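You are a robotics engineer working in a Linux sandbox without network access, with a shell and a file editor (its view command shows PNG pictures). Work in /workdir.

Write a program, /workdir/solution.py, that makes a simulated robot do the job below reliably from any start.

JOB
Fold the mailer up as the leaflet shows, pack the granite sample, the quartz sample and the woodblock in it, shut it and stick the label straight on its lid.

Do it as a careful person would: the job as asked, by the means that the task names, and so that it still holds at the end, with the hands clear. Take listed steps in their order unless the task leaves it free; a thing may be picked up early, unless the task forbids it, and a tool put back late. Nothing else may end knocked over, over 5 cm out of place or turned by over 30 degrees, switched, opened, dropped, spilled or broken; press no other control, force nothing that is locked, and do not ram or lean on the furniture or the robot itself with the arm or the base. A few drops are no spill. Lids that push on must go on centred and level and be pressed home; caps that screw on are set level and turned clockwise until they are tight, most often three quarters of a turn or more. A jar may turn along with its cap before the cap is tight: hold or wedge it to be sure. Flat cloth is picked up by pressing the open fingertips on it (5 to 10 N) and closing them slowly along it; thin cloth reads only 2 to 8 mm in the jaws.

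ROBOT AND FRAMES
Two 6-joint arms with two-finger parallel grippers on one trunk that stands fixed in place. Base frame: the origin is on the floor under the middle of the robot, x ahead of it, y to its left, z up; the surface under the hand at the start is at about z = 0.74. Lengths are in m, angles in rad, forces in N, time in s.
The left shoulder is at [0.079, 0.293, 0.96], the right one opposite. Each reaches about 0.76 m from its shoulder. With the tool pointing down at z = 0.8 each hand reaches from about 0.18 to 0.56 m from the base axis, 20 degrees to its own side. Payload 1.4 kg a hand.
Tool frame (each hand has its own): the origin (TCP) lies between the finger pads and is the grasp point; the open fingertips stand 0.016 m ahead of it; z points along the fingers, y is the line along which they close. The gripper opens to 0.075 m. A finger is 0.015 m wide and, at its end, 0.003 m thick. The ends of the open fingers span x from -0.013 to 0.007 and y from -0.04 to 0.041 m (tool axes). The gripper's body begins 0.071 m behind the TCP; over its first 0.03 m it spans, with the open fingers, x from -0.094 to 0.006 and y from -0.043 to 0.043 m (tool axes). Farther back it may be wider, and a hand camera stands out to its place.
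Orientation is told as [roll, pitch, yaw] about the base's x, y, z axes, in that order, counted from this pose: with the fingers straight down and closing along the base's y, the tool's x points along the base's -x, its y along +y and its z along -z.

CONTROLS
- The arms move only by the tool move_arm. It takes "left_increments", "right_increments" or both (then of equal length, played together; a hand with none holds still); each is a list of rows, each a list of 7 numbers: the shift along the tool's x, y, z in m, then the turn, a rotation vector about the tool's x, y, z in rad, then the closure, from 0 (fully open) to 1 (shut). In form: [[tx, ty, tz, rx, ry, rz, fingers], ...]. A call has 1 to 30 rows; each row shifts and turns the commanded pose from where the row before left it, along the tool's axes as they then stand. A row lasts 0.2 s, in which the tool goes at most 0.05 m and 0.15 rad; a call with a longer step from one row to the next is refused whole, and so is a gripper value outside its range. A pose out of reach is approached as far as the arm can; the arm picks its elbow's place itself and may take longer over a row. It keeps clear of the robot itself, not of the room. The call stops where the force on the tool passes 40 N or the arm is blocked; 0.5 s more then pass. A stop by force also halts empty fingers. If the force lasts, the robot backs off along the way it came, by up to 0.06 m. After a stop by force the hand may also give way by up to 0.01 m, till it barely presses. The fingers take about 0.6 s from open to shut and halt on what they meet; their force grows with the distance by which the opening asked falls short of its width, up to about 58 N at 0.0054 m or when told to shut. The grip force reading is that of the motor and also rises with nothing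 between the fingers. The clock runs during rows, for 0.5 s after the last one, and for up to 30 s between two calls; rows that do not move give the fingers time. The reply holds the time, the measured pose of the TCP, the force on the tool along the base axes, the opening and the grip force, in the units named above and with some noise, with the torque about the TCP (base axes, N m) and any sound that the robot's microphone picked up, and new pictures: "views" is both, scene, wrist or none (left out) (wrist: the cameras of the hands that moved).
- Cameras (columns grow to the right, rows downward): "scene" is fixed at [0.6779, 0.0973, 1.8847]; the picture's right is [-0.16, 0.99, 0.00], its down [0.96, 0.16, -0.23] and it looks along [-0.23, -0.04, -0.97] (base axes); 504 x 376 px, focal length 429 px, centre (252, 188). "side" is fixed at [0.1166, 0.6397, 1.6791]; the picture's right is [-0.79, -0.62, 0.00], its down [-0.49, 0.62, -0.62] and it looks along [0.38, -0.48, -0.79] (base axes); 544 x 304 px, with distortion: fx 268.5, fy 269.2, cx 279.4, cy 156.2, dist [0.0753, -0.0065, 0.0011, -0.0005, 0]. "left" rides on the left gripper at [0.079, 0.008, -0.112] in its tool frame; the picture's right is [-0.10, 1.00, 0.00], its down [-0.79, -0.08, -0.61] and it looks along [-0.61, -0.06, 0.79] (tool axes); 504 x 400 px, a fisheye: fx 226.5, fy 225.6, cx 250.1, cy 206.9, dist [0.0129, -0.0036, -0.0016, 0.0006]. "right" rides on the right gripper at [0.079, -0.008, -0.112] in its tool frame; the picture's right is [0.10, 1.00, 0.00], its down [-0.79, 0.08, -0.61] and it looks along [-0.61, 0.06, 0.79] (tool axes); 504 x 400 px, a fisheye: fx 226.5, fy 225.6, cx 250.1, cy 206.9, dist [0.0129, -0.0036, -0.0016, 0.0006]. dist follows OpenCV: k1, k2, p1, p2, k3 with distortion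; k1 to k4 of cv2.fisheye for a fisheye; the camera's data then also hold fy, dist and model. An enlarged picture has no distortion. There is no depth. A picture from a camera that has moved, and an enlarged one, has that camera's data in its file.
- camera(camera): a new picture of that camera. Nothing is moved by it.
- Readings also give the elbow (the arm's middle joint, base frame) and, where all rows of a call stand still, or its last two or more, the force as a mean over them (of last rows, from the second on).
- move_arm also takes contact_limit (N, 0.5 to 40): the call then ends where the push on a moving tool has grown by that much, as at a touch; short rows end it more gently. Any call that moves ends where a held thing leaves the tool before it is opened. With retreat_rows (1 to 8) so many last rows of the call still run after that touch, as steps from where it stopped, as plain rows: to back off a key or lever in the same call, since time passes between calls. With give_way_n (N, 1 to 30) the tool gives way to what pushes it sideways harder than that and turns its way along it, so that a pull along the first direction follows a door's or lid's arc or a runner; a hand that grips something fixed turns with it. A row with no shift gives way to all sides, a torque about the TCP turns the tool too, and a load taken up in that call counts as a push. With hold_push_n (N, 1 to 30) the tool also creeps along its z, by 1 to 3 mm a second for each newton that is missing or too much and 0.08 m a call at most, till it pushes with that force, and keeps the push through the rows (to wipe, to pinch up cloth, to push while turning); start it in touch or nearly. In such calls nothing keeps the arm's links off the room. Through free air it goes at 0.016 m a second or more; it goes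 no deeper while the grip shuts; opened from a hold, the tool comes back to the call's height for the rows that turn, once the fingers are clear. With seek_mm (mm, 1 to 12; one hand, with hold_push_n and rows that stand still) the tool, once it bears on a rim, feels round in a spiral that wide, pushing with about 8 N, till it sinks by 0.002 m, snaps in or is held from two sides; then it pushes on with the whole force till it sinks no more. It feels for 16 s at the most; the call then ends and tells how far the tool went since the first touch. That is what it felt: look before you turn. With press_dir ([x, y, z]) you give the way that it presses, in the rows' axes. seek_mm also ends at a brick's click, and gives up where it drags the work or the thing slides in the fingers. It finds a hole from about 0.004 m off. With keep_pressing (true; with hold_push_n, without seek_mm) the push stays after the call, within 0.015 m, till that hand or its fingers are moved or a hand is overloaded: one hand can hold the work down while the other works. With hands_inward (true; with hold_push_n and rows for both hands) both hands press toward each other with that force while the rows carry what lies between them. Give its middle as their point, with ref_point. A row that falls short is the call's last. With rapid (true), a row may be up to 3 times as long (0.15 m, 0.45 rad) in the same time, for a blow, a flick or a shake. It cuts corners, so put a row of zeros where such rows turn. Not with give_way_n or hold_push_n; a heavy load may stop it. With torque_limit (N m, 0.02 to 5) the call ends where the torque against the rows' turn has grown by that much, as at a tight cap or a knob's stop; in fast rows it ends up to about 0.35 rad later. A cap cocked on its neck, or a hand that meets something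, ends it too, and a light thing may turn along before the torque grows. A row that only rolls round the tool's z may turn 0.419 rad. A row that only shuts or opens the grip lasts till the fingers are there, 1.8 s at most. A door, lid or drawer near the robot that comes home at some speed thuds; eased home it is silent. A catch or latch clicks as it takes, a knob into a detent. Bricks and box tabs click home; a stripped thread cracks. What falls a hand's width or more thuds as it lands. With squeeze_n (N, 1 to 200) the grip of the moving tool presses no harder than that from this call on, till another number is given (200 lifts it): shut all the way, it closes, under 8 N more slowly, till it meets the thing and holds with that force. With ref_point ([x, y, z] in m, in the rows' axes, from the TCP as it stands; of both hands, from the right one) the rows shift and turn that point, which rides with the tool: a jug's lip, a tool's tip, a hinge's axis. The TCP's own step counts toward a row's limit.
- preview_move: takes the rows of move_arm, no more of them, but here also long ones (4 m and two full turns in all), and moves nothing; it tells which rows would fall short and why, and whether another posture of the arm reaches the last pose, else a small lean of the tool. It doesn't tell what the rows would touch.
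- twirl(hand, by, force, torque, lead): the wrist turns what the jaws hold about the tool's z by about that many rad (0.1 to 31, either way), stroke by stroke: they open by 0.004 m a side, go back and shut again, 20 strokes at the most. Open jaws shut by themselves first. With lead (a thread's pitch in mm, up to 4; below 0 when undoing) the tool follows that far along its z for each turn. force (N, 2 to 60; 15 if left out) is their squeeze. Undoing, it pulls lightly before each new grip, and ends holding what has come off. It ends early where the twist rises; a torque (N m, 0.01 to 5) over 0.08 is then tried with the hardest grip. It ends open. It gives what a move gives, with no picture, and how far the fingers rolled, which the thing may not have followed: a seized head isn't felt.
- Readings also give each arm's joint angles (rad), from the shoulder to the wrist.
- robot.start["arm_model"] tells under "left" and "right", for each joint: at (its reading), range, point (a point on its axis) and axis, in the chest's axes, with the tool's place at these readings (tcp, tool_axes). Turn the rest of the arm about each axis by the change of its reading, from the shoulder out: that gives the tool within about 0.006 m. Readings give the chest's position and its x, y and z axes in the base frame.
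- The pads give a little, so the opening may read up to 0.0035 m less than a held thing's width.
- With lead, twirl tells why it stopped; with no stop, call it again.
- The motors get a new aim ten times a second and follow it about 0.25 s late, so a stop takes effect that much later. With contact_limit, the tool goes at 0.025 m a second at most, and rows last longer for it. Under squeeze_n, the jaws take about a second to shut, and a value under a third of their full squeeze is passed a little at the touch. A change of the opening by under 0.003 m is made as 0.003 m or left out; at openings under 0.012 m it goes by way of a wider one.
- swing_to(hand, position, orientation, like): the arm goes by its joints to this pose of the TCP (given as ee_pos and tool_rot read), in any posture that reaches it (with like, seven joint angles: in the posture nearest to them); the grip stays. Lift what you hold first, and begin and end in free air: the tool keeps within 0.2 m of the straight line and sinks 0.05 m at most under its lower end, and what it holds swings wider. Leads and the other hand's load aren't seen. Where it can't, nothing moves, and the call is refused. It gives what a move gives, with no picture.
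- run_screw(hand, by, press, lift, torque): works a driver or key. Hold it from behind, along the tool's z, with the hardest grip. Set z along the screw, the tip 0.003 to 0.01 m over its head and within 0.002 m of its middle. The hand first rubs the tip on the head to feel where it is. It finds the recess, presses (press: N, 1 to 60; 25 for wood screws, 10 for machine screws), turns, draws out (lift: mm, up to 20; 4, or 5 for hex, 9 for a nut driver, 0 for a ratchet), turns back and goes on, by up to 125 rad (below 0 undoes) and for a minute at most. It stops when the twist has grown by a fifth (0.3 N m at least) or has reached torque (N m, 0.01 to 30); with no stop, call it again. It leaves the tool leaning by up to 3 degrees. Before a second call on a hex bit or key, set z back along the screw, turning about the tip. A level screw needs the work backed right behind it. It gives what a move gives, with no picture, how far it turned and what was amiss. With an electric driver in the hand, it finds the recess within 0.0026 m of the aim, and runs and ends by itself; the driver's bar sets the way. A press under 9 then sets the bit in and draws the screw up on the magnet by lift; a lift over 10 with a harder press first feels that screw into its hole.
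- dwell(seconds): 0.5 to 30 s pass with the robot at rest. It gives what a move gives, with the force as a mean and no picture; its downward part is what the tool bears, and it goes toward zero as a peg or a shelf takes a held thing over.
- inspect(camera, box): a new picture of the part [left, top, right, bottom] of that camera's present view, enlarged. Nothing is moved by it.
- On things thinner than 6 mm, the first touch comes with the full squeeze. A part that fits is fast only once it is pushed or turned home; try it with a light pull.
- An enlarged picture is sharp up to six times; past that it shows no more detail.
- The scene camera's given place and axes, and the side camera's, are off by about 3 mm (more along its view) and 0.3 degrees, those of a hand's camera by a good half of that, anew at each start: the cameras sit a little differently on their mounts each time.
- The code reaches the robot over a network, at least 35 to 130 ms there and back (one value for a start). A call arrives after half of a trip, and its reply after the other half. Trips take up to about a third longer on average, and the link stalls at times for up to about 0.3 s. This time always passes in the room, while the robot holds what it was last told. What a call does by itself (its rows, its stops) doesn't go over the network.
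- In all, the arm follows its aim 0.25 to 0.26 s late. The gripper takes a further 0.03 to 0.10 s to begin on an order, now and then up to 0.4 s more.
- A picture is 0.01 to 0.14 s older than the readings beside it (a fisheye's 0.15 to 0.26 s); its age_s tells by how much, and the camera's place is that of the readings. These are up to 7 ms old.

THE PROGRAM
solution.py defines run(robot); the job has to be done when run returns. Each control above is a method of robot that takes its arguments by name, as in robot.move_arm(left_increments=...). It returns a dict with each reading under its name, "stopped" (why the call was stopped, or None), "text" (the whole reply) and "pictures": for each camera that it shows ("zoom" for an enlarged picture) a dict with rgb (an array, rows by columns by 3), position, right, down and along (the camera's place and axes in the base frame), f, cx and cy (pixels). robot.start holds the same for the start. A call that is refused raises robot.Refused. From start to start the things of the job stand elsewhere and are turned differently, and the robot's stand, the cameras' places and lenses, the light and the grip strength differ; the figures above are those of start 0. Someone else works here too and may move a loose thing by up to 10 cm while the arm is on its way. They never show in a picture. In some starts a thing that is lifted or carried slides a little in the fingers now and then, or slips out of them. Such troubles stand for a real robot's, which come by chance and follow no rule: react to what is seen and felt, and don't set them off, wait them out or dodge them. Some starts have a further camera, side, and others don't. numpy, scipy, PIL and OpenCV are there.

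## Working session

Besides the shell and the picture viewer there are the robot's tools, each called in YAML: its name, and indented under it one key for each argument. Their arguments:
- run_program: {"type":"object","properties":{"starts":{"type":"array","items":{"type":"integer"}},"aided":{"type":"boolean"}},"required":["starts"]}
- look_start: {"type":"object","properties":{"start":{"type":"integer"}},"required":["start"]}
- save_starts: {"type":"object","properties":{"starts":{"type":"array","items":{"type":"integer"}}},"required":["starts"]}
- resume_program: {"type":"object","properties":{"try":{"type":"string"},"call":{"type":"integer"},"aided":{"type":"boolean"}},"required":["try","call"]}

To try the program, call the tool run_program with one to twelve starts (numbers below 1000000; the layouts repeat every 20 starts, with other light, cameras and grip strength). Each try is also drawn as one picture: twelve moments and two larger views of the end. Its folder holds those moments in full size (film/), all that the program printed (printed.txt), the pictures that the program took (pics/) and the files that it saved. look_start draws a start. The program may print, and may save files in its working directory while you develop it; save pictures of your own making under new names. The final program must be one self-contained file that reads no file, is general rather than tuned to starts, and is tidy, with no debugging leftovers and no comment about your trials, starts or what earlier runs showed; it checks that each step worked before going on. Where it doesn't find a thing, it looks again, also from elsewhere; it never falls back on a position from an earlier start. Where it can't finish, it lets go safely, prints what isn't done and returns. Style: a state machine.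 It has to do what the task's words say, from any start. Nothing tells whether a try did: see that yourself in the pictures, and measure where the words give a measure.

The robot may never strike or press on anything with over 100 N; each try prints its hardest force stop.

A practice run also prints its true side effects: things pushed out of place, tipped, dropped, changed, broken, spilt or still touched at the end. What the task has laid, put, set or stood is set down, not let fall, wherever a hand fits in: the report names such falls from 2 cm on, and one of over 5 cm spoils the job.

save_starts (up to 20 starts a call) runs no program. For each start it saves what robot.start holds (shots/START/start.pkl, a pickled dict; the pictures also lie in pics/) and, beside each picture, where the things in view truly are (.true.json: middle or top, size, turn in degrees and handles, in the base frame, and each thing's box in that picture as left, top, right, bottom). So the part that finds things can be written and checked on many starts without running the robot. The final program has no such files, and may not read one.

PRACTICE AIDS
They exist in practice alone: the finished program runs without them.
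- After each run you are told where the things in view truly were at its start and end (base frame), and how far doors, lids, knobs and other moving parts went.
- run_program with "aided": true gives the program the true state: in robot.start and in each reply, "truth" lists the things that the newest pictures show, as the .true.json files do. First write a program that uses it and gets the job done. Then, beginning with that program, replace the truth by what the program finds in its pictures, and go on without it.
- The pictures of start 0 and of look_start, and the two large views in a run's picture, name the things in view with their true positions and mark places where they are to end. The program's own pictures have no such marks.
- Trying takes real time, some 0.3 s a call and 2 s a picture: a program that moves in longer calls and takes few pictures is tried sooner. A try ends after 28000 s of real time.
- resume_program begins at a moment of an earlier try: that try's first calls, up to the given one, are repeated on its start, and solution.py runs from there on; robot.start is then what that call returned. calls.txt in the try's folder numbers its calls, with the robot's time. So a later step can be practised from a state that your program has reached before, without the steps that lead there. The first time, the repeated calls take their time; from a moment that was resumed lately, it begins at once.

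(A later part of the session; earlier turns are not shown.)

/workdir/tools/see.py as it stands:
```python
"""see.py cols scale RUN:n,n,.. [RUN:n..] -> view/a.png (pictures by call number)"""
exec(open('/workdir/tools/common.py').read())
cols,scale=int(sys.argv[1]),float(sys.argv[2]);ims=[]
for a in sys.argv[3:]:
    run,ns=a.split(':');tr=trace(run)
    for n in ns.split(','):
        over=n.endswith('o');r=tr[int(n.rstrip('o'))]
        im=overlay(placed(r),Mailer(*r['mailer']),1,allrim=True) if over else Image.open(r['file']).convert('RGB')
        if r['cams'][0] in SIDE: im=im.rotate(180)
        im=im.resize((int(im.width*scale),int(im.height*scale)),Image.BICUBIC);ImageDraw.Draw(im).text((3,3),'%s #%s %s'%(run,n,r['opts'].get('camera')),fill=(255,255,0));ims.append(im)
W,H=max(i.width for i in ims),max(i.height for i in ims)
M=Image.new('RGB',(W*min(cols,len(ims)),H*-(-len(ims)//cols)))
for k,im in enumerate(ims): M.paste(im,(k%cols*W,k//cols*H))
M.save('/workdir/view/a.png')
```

View /workdir/view/a.png

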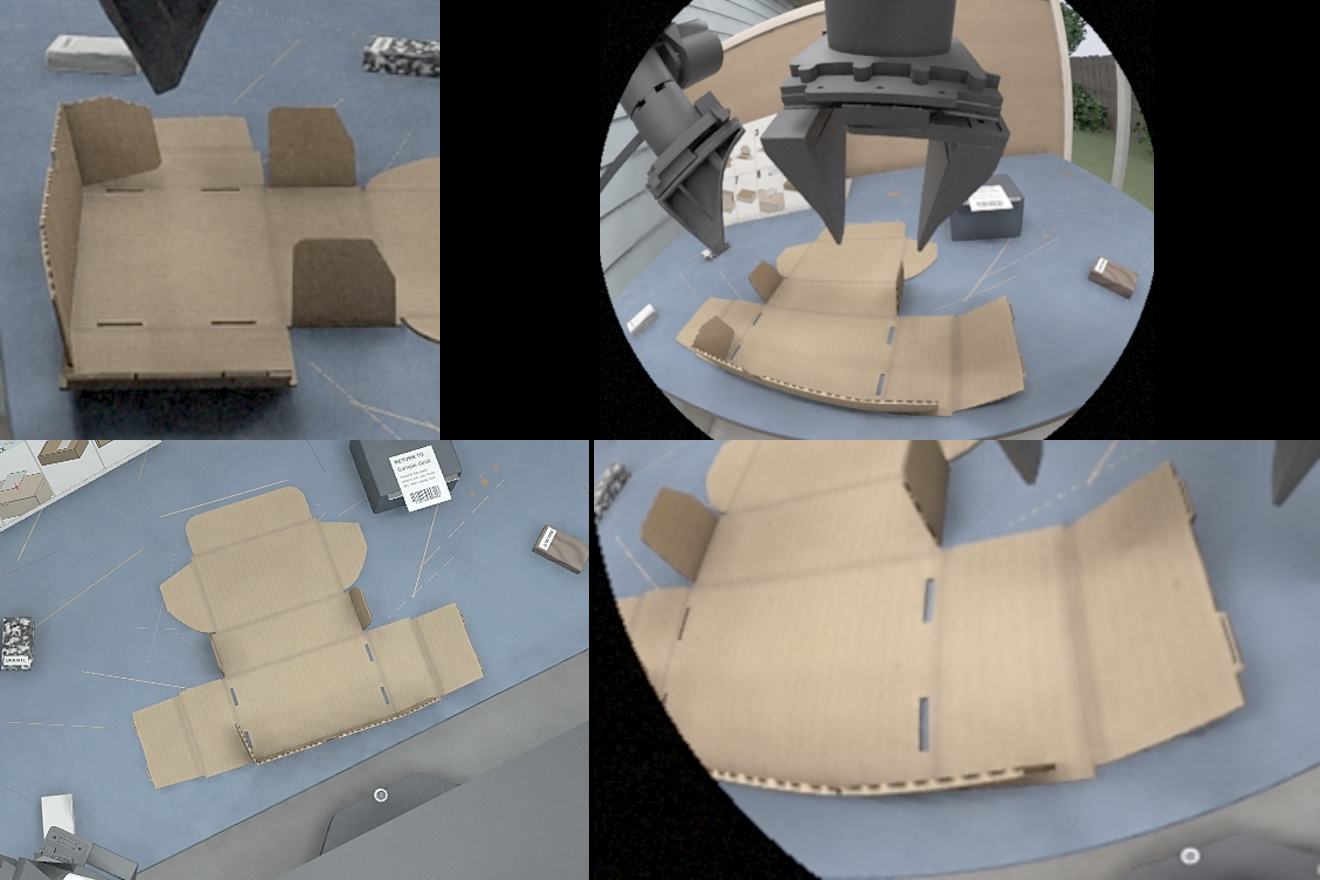

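```bash
cd /workdir && cat tools/common.py | head -40 | cut -c1-200; for r in 067 069; do for d in runs/${r}_start*; do grep -h "^ear folded" $d/log.txt | sed 's/.*\] d\(\[[^]]*\]\) F\(\[[^]]*\]\) w[^ ]* [lr] .*/\1/' | tr -s ' ' | tr '\n' ' '; done; echo; done; python3 tools/see.py 3 0.8 069_start230:132,139,157
```

```text
import sys,json,pickle,glob,os
_src=''.join(open(_f).read() for _f in sorted(glob.glob('/workdir/src/[a-y]_*.py')));open('/tmp/all.py','w').write(_src);exec(compile(_src,'/tmp/all.py','exec'))

from PIL import Image,ImageDraw
np.set_printoptions(precision=4,suppress=True,linewidth=200)
def load(f):
    f=f[:-4] if f.endswith('.png') else f
    d=json.load(open(f+'.json'));d['rgb']=np.array(Image.open(f+'.png').convert('RGB'));return Picture(d)
def plane(pic,o,a,b,ra,rb,res,grid=0.01):
    A,B=np.meshgrid(np.arange(ra[0],ra[1],res),np.arange(rb[1],rb[0],-res))
    im=Image.fromarray(pic.sample(o+A[...,None]*a+B[...,None]*b))
    if grid:
        d=ImageDraw.Draw(im,'RGBA')
        for k in range(int(np.ceil(ra[0]/grid)),int(ra[1]/grid)+1):
            x=(k*grid-ra[0])/res;d.line([x,0,x,im.height],fill=(0,255,255,160 if k%5==0 else 50))
            if k%2==0:d.text((x+1,0),str(round(k*grid*1000)),fill=(255,255,0))
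        for k in range(int(np.ceil(rb[0]/grid)),int(rb[1]/grid)+1):
            y=(rb[1]-k*grid)/res;d.line([0,y,im.width,y],fill=(0,255,255,160 if k%5==0 else 50))
            if k%2==0:d.text((0,y),str(round(k*grid*1000)),fill=(255,255,0))
    return im
HALF=np.array([(0,-111),(8,-114),(11,-122),(100.5,-122),(100.5,-120.5),(130,-118.5),(155,-104),(155,-61.5),(167,-60.5),(167,-56.5),(234.5,-53.5),(234.5,53.5),(167,56.5),(167,60.5),(155,61.5),(155,104)
OUT=np.r_[HALF,HALF[::-1]*[-1,1]]
def truth(i):
    th={}
    for f in glob.glob(f'/workdir/shots/{i}/pics/*.true.json'):
        for e in json.load(open(f))['things']: th[e['name']]=e
    return th
def loadv(f):
    f=f[:-4] if f.endswith('.png') else f
    d=json.load(open(f+'.json'));d['rgb']=np.array(Image.open(f+'.png').convert('RGB'));return View(d)
def overlay(v,m,scale=2,guess=None,allrim=False):
    im=Image.fromarray(v.rgb).resize((v.rgb.shape[1]*scale,v.rgb.shape[0]*scale),Image.BICUBIC);d=ImageDraw.Draw(im)
    def dots(px,col):
        for x,y in (px+0.5)*scale-0.5: d.rectangle([x-.5,y-.5,x+.5,y+.5],fill=col)
    if guess: dots(outline_points(v,guess)[2],(255,255,0))
    if allrim:
        fr=list(m.frames().values());dots(v.project(np.array([fr[n][1]+fr[n][0][:,:2]@uv*MM for n,uv in zip(RIM_PANEL,RIM_PLACE)])),(0,255,255))
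    _,P,px,ac=outline_points(v,m)
    if len(px):
        e=find_edges(v,px,ac,3);ok=np.abs(e)<1.2;dots(px[ok],(0,255,0));dots(px[~ok],(255,0,0))
[-2 -3 0] [ 0 -2 1] [-1 -3 0] [ 0 -3 1] [-1 -3 3] [ 0 -3 0] [-1 -5 1] [-2 -3 -1] [-1 -3 2] [ 0 -5 1] [ 0 -5 0] [ 1 -2 1] [ 0 -2 0] [ 0 -4 1] [-2 -3 0] [-1 -5 0] [-1 -3 1] [ 0 -4 0] [-1 -3 1] [ 1 -5 1] [ 1 -3 0] [-2 -3 2] [-1 -4 2] [ 0 -4 1] 
[-1 -4 2] [-1 -3 1] [-2 -3 0] [-1 -2 1] [-1 -4 1] [-1 -3 -1] [-2 -3 0] [ 1 -4 1] [-2 -6 1] [ 0 -4 1] [-2 -4 0] [-2 -5 0] [ 0 -13 2] [ 0 -5 0] [-1 -2 0] [ 1 -4 1] [-2 -3 2] [-1 -5 0] [-1 -4 1] [ 0 -2 0] [-1 -4 1] [-2 -5 0] [-1 -3 1] [-1 -2 2] 
```

View /workdir/view/a.png

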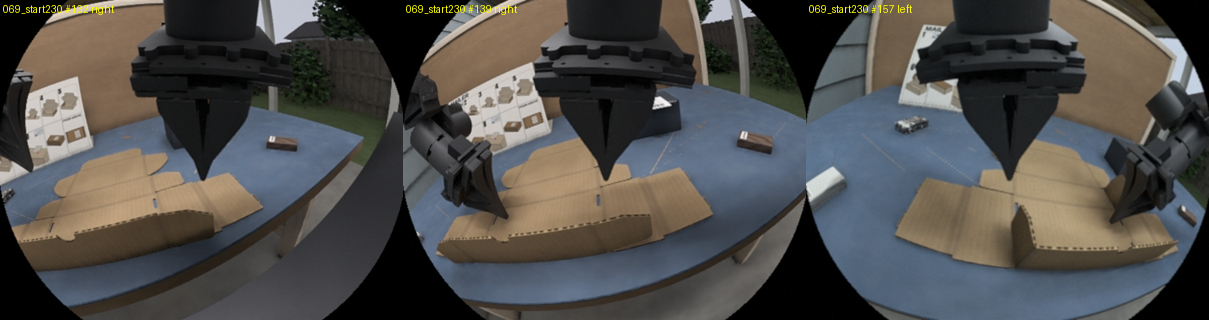

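```bash
cd /workdir; cat src/j_lid.py; cat src/l_run.py
```

```text
COVER = Flap((0, 59, 64.5), (0, 0, 1), 114.4, (0, -1, 0))
COVER_AT_HAND = Flap(COVER.crease + (36, 0, 0), COVER.out, COVER.length, COVER.up)


class Closing(Packing):
    """The states that bend the lid's flaps and shut it."""

    def twist_wing(self):
        """Pushed from behind, a wing takes the lid along; so it is gripped from above and twisted forward first."""
        flap = Flap(COVER.at(self.angle("lid"), 70) + (92, 0, 0), (1, 0, 0), 54.5, (0, -1, 0))

        def grip(angle, out=0.0):
            pose = 90 - angle, 40, 0
            return dict(at=flap.at(angle, 31) + out * hand_up(pose), tool=pose)

        start = self.angle("wing")
        self.work([dict(at=(200, 0, 180), tool=(60, 35, 0), gap=50, pad=0), grip(start, 55), dict(grip(start), pace=15),
                   dict(gap=0, rows=4)], rest=2, squeeze_n=200)
        self.note("gripped")
        self.require_grip(self.hand, "the wing")
        self.work([grip(a) for a in sweep(start, 105, 6)], rest=2)
        self.note("twisted", (self.hand, "side"))
        self.work([grip(a) for a in sweep(105, 57, 7)] + [dict(gap=30, rows=3), grip(57, 55)], rest=1)
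        self.note("wing let go")
        self.mailer = self.mailer.folded({self.hand + " wing": 53})

    def push_wing(self):
        """The shut fingertips come from the side and swing the wing on until it nearly meets the lid."""
        flap = Flap(COVER.at(self.angle("lid"), 55) + (92, 0, 0), (1, 0, 0), 54.5, (0, -1, 0))

        def finger(a, force=1.7):
            at = flap.at(a, 42, np.interp(a, (0, 70), (8, 3))) - (0, 4 * cos_sin(a)[0] * bool(force), 0)
            return dict(at=at, push=flap.push(a, 0, force),
                        tool=blend(a, (0, 60, 110, 165), [(0, 4, 60), (0, 12, 58), (0, 40, 45), (0, 58, 20)]))

        start, last = self.angle("wing") - 30, {"left": 160, "right": 157}[self.hand]
        first = finger(start, 0)
        self.work([dict(first, at=first["at"] + (60, -20, 25), gap=0, pad=0), dict(at=first["at"] + (40, 0, 0)), first])
        self.work([finger(a) for a in sweep(start + 20, last, 9)], rest=2)
        self.note("wing")
        if np.linalg.norm(self.place_of(self.hand) - self.aim_of(self.hand)) > 14:
            raise Trouble(f"the {self.hand} wing does not bend over")
        self.rig.wait(8)
        self.work([finger(a, 0) for a in sweep(last, 75, 22)] + [dict(at=(150, -10, 135))], rest=2)
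        self.note("wing bent", (self.hand, "side"))
        self.mailer = self.mailer.folded({self.hand + " wing": 93})

    def wings(self):
        """Bends one wing."""
        self.hand = "left" if self.mailer.angles["left wing"] < 80 else "right"
        self.in_work = "lid", self.hand + " wing"
        self.steady()
        if self.angle("wing") < 38:
            self.twist_wing()
        self.push_wing()
        if self.hand == "right":
            return "tuck"
        self.work(helper=self.let_go_of_front())
        return "wings"

    @staticmethod
    def tuck_flap(lid, u=0.0):
        """The tuck flap for a lid shut by so many degrees; its angle counts from upright."""
        return Flap(COVER.at(lid, COVER.length) + (u, 0, 0), (0, 0, 1), 57.6, (0, -1, 0))

    def tuck(self):
        """The tuck flap is taken by its corner and cranked over."""
        self.hand, self.in_work = "right", ("lid", "tuck")
        if self.angle("tuck") > 35:
            return "shut"
        self.steady()
        leaning, start = self.angle("lid"), max(self.angle("tuck"), 0)

        def grip(angle, out=0.0, force=0.0):
            lid = np.interp(angle, (start, 35, 105), (leaning, -10, -27))
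            pose = rot(EY, -math.radians(lid + angle)) @ tool(90, 48)
            at = self.tuck_flap(lid, 46).at(lid + angle, 32) - out * rot(EZ, math.pi / 2) @ pose[:, 2]
            return dict(at=at, tool=pose, push=(0, force * (1.2 - lid / 20), 0))

        self.work([dict(at=(170, 20, 200), tool=(60, 45, 0)), dict(grip(start, 60), gap=70, pad=0), dict(grip(start), pace=15),
                   dict(gap=0, rows=4)], rest=2, squeeze_n=200)
        self.note("gripped", (self.hand, "side"))
        self.require_grip(self.hand, "the tuck flap")
        self.work([grip(a, force=1) for a in sweep(start, 105, 6)], rest=1)
        self.note("cranked", (self.hand, "side"))
        if np.linalg.norm(self.place_of(self.hand) - self.aim_of(self.hand)) > 28:
            raise Trouble("the tuck flap does not bend over")
        self.rig.wait(10)
        self.work([grip(a) for a in sweep(105, 60, 8)] + [dict(gap=30, rows=3), grip(60, 60)], rest=1)
        self.note("tuck bent", (self.hand, "side"))
        self.mailer = self.mailer.folded({"lid": -5, "tuck": 59})
        return "shut"

    @staticmethod
    def swung(angle):
        """The hand across the lid's edge, turned by so many degrees the way that the lid shuts."""
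        return rot(EY, -math.radians(angle)) @ tool(90, 42)

    def on_tuck(self, lid, tuck, radius, force, swing=-4.0, gap=68):
        """The waypoint with one fingertip on the tuck flap and the other finger behind the lid."""
        flap = self.tuck_flap(lid, 36)
        return dict(at=flap.at(lid + tuck, radius, 1.5) + (0, 0, 3), tool=self.swung(swing), gap=gap, pad=1,
                    push=flap.push(lid + tuck, 0, force), rows=3)

    def on_wedge(self, lid, closing):
        """The waypoint with the jaws square on the wedge that the lid and its bent tuck flap make."""
        return dict(at=self.tuck_flap(lid, 36).at(lid + 148, 34), tool=self.swung(max(lid - 30, -19)), gap=38, pad=0,
                    push=COVER.push(lid, 3, closing), rows=3)

    def lid_in_jaws(self):
        """How far the lid has come, by where the jaws that hold it are."""
        _, v, z = self.place_of(self.hand) - COVER.crease
        return math.degrees(math.atan2(-v, z)) - 12

    def give_up_lid(self, why):
        """Lets the lid come back and takes the hand out of its way."""
        self.work([dict(push=(0, 0, 0), gap=72, rows=3),
                   dict(at=(36, min(self.aim_of(self.hand)[1] + 20, 10), 240), tool=self.swung(0), pace=15)], squeeze_n=200)
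        raise Trouble(why)

    def bend_tuck_in(self, lid, tuck):
        """The fingertip lands on the tuck flap and pushes it down, the harder the more it trails; the lid gives way a little."""
        for radius in (45, 39):
            first, force = self.on_tuck(lid, tuck, radius, 0), 128 / radius
            above = dict(first, at=first["at"] + (0, 0, 22))
            self.work([above], rest=2)
            miss = (self.place_of(self.hand) - self.aim_of(self.hand)) * (0, 1, 0)
            self.note("over", (self.hand, "side"))
            way = [first, dict(first, push=(0, 0, -2)), self.on_tuck(lid + 6, tuck + 13, radius, 0.85 * force)]
            way += [self.on_tuck(lid + shut, bent, radius, force, gap=gap)
                    for shut, bent, gap in ((5, max(90, tuck + 25), 66), (4, 102, 64), (3, 114, 62))]
            self.work([dict(point, at=point["at"] - miss) for point in way], rest=2)
            self.note("pushed", (self.hand, "side"))
            u, v, z = self.place_of(self.hand)
            lag = z - self.aim_of(self.hand)[2]
            if lag > -8:
                force += 0.4 + 0.25 * np.clip(lag, 0, 8)
                return self.work([self.on_tuck(lid + 4, 119, radius + 1, force, max(lid - 26, -19), 62)], rest=1)
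            self.work([dict(at=(u, v, z), push=(0, 0, 0), rows=2), dict(at=(u, above["at"][1] - 24, z), gap=75, pace=12),
                       dict(at=above["at"] - (0, 24, 0), pace=12)])
        self.give_up_lid("the fingertip has slid off the tuck flap")

    def take_wedge(self, lid, tuck):
        """Bends the tuck flap in and grips it together with the lid."""
        self.bend_tuck_in(lid, tuck)
        self.note("swung", (self.hand, "side"))
        self.work([dict(self.on_wedge(lid + 6, 1), rows=6)], rest=2, squeeze_n=8)
        self.note("gripped %.0f" % self.lid_in_jaws(), (self.hand, "side"))

    def draw_lid_down(self, start):
        """The hand turns with the lid and draws it down until the tuck flap is inside, the harder the more it trails."""
        marks, extra, slack = (*np.arange(start + 16, 57, 10), 62, 70, 72), 0.0, 0
        for _ in range(2):
            for lid in marks:
                self.work([self.on_wedge(lid, np.interp(lid - start, (10, 35), (1.8, 2.8)) + extra)], rest=1)
                reached = self.lid_in_jaws()
                slack = slack + 1 if self.arms[self.hand].squeeze < 1.2 else 0
                self.note("drawn %d to %.0f, %.1f, %.1f" % (lid, reached, extra, self.arms[self.hand].squeeze), (self.hand, "side"))
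                if lid > 60 and reached > (60 if lid == marks[-1] else 66):
                    return
                if lid < 57 and (reached > lid + 8.5 or slack == 2):
                    self.give_up_lid("the tuck flap has slipped out of the jaws")
                extra = np.clip(extra + 0.12 * (lid - reached - 2), -1, 2.5)
            self.work([self.on_wedge(a, 0) for a in (58, 46)], rest=2)
            marks, extra = (54, 62, 70, 72), min(extra, 1)
        self.give_up_lid("the tuck flap has come down on the front wall")

    def let_tuck_go(self):
        """The finger behind the lid keeps it down while the other comes out from under it."""
        cover = COVER_AT_HAND
        self.work([dict(gap=self.arms[self.hand].width / MM + 2, push=cover.push(70, 0, 3.6), rows=2),
                   dict(at=cover.at(72, 78, 4.5), tool=self.swung(22), pad=-1, rows=3),
                   dict(at=cover.at(76, 88, 4.5), tool=self.swung(11), gap=50, push=(0, -1, -3.2), rows=3),
                   dict(at=cover.at(81, 93, 4.5), tool=(90, 36, 0), rows=3)], rest=1)
        self.note("opened", (self.hand, "side"))

    def push_lid_down(self, start):
        """A lid that hangs low has its tuck flap inside already; the shut fingertips bring it down from above."""
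        cover, start = COVER_AT_HAND, min(start, 58) - 12
        first = cover.at(start, 90, 4.5)
        way = [dict(at=(*first[:2], 215), tool=(90, 36, 0), gap=0, pad=0), dict(at=first, pace=15)]
        self.work(way + [dict(at=cover.at(a, 90, 4.5), push=cover.push(a, 0, 3), rows=2) for a in sweep(start + 8, 81, 7)], rest=1)
        self.note("pushed down", (self.hand, "side"))

    def press_lid_home(self):
        self.work([dict(at=COVER_AT_HAND.at(90, 95, 3), pace=5, push=(0, 0, -4)), dict(push=(0, 0, -8), rows=2)], rest=2)
        self.note("pressed", (self.hand, "side"))
        if abs(self.place_of(self.hand)[2] - 68) > 7:
            self.give_up_lid("the lid does not go home")
        self.work(self.lift_off("right", 130) + [dict(at=(130, -50, 130), tool=(60, 25, 0))], rest=2, squeeze_n=200)

    def require_shut(self):
        """Wherever a lid that has sprung open might stand, the hand's camera has to see some of the table through it."""
        self.mailer = self.mailer.folded({"lid": 91, "tuck": 88})
        self.observe(self.hand)
        view = self.rig.look(self.hand)
        table, lid = min((gainsaying(view, self.mailer.folded({"lid": lid, "tuck": 56})), lid) for lid in range(20, 70, 5))
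        self.note("shut %d %d" % (table, lid), ("side", "scene"))
        if table < gainsaying(view, self.mailer) + 35:
            self.mailer = self.mailer.folded({"lid": lid, "tuck": 56})
            raise Trouble("the lid has sprung open")

    def draw_back(self):
        """All the work so far has pushed the mailer away, to where the arm is too stretched for the lid. The helper
        draws it back by the front wall."""
        x, y, _ = self.mailer.p
        if x > 0.4 or wrap(self.mailer.yaw - STRAIGHT) > 0.05:
            self.work(helper=[dict(push=(0, 0, 0), rows=2)])
            self.mailer = Mailer.lying(min(x, 0.392), y, STRAIGHT - 0.02, self.mailer.angles)
            self.work(helper=[dict(FRONT_GRIP, push=(0, -1.6 * (x > 0.396), 0), pace=3, rows=6)], rest=3)
            self.note("drawn back")
            self.mailer.p[:2] += (self.arms["left"].tip - self.arms["left"].aim["at"])[:2]
            self.work(helper=[dict(FRONT_GRIP, push=(0, 0, 0), rows=2)])

    def shut(self):
        """One hand keeps the tuck flap bent in while it brings the lid down."""
        self.hand, self.in_work = "right", ("lid", "tuck")
        outlook = [dict(at=(130, -10, 235), tool=(70, 45, 0))]
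        self.work(outlook, rest=2)
        if self.pressing("left"):
            self.draw_back()
            self.work(outlook, self.let_go_of_front(), rest=1)
        lids, tucks = ((15, 30, 48, 64), (60, 100)) if self.attempt else ((15, 30), 60)
        self.observe(self.hand, {"lid": (self.angle("lid"), *lids), "tuck": tucks})
        lid = self.angle("lid")
        if lid > 53:
            self.push_lid_down(lid)
        else:
            self.take_wedge(lid, min(self.angle("tuck"), 80))
            self.draw_lid_down(lid)
            self.let_tuck_go()
        self.press_lid_home()
        self.require_shut()
        return "take_label"


ATTEMPTS = 4
MOST_STEPS = 80
PARTS = {
    "fold the mailer up": ("survey", "calibrate", "plan", "clear", "to_middle", "start_front", "front_wall", "ears", "straighten",
                           "sides", "to_last_place", "nudge_front", "back_wall", "first_side", "second_side"),
    "pack the samples": ("pack",),
    "shut the lid": ("wings", "tuck", "shut"),
    "stick the label on straight": ("take_label", "lay_label", "rub", "check"),
}
FALL_BACK = {"calibrate": "survey", "clear": "plan", "to_middle": "plan", "front_wall": "start_front",
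             "first_side": "back_wall", "lay_label": "take_label"}


class Job(Labelling):
    """The state machine. Each state is a method that returns the next one's name, or raises Trouble."""

    def __init__(self, robot):
        super().__init__(robot)
        self.mishaps = Trouble, robot.Refused, ArithmeticError, ValueError, cv2.error

    def run(self, state="survey"):
        failures = Counter()
        for _ in range(MOST_STEPS):
            self.attempt = failures.pop(state, 0)
            try:
                state = self.step(state)
            except self.mishaps as trouble:
                print(f"{state}: {trouble}")
                failures[state] = self.attempt + 1
                if failures[state] == ATTEMPTS:
                    break
                self.recover()
                state = FALL_BACK.get(state, state)
            if state is None:
                return
        self.recover()
        print("Not done:", "; ".join(itertools.dropwhile(lambda part: state not in PARTS[part], PARTS)))

    def step(self, state):
        following = getattr(self, state)()
        self.in_work = self.doubtful = ()
        return following

    def recover(self):
        """Lets go, takes the hands away and looks at what has become of the mailer."""
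        for _ in range(ATTEMPTS):
            try:
                self.rig.move({hand: [dict(push=NO_PUSH, rows=3), dict(gap=min(arm.width + 0.012, OPEN), rows=2),
                                      dict(gap=OPEN if arm.width > 0.0008 else 0.012, rows=4)]
                               for hand, arm in self.arms.items()}, squeeze_n=200)
                self.rig.move({hand: [dict(at=np.r_[arm.tip[:2], max(arm.tip[2], TABLE + 0.14)], pace=0.012)]
                               for hand, arm in self.arms.items()})
                self.park(*SIDE)
                self.heed_clicks()
                self.doubtful = self.in_work
                if self.mailer:
                    self.observe()
                if self.station and self.angle("back") < 10 and misplacement(self.mailer, self.station) > 2:
                    self.place(self.station)
                return
            except self.mishaps as trouble:
                print(f"letting go: {trouble}")


def run(robot):
    Job(robot).run()
```

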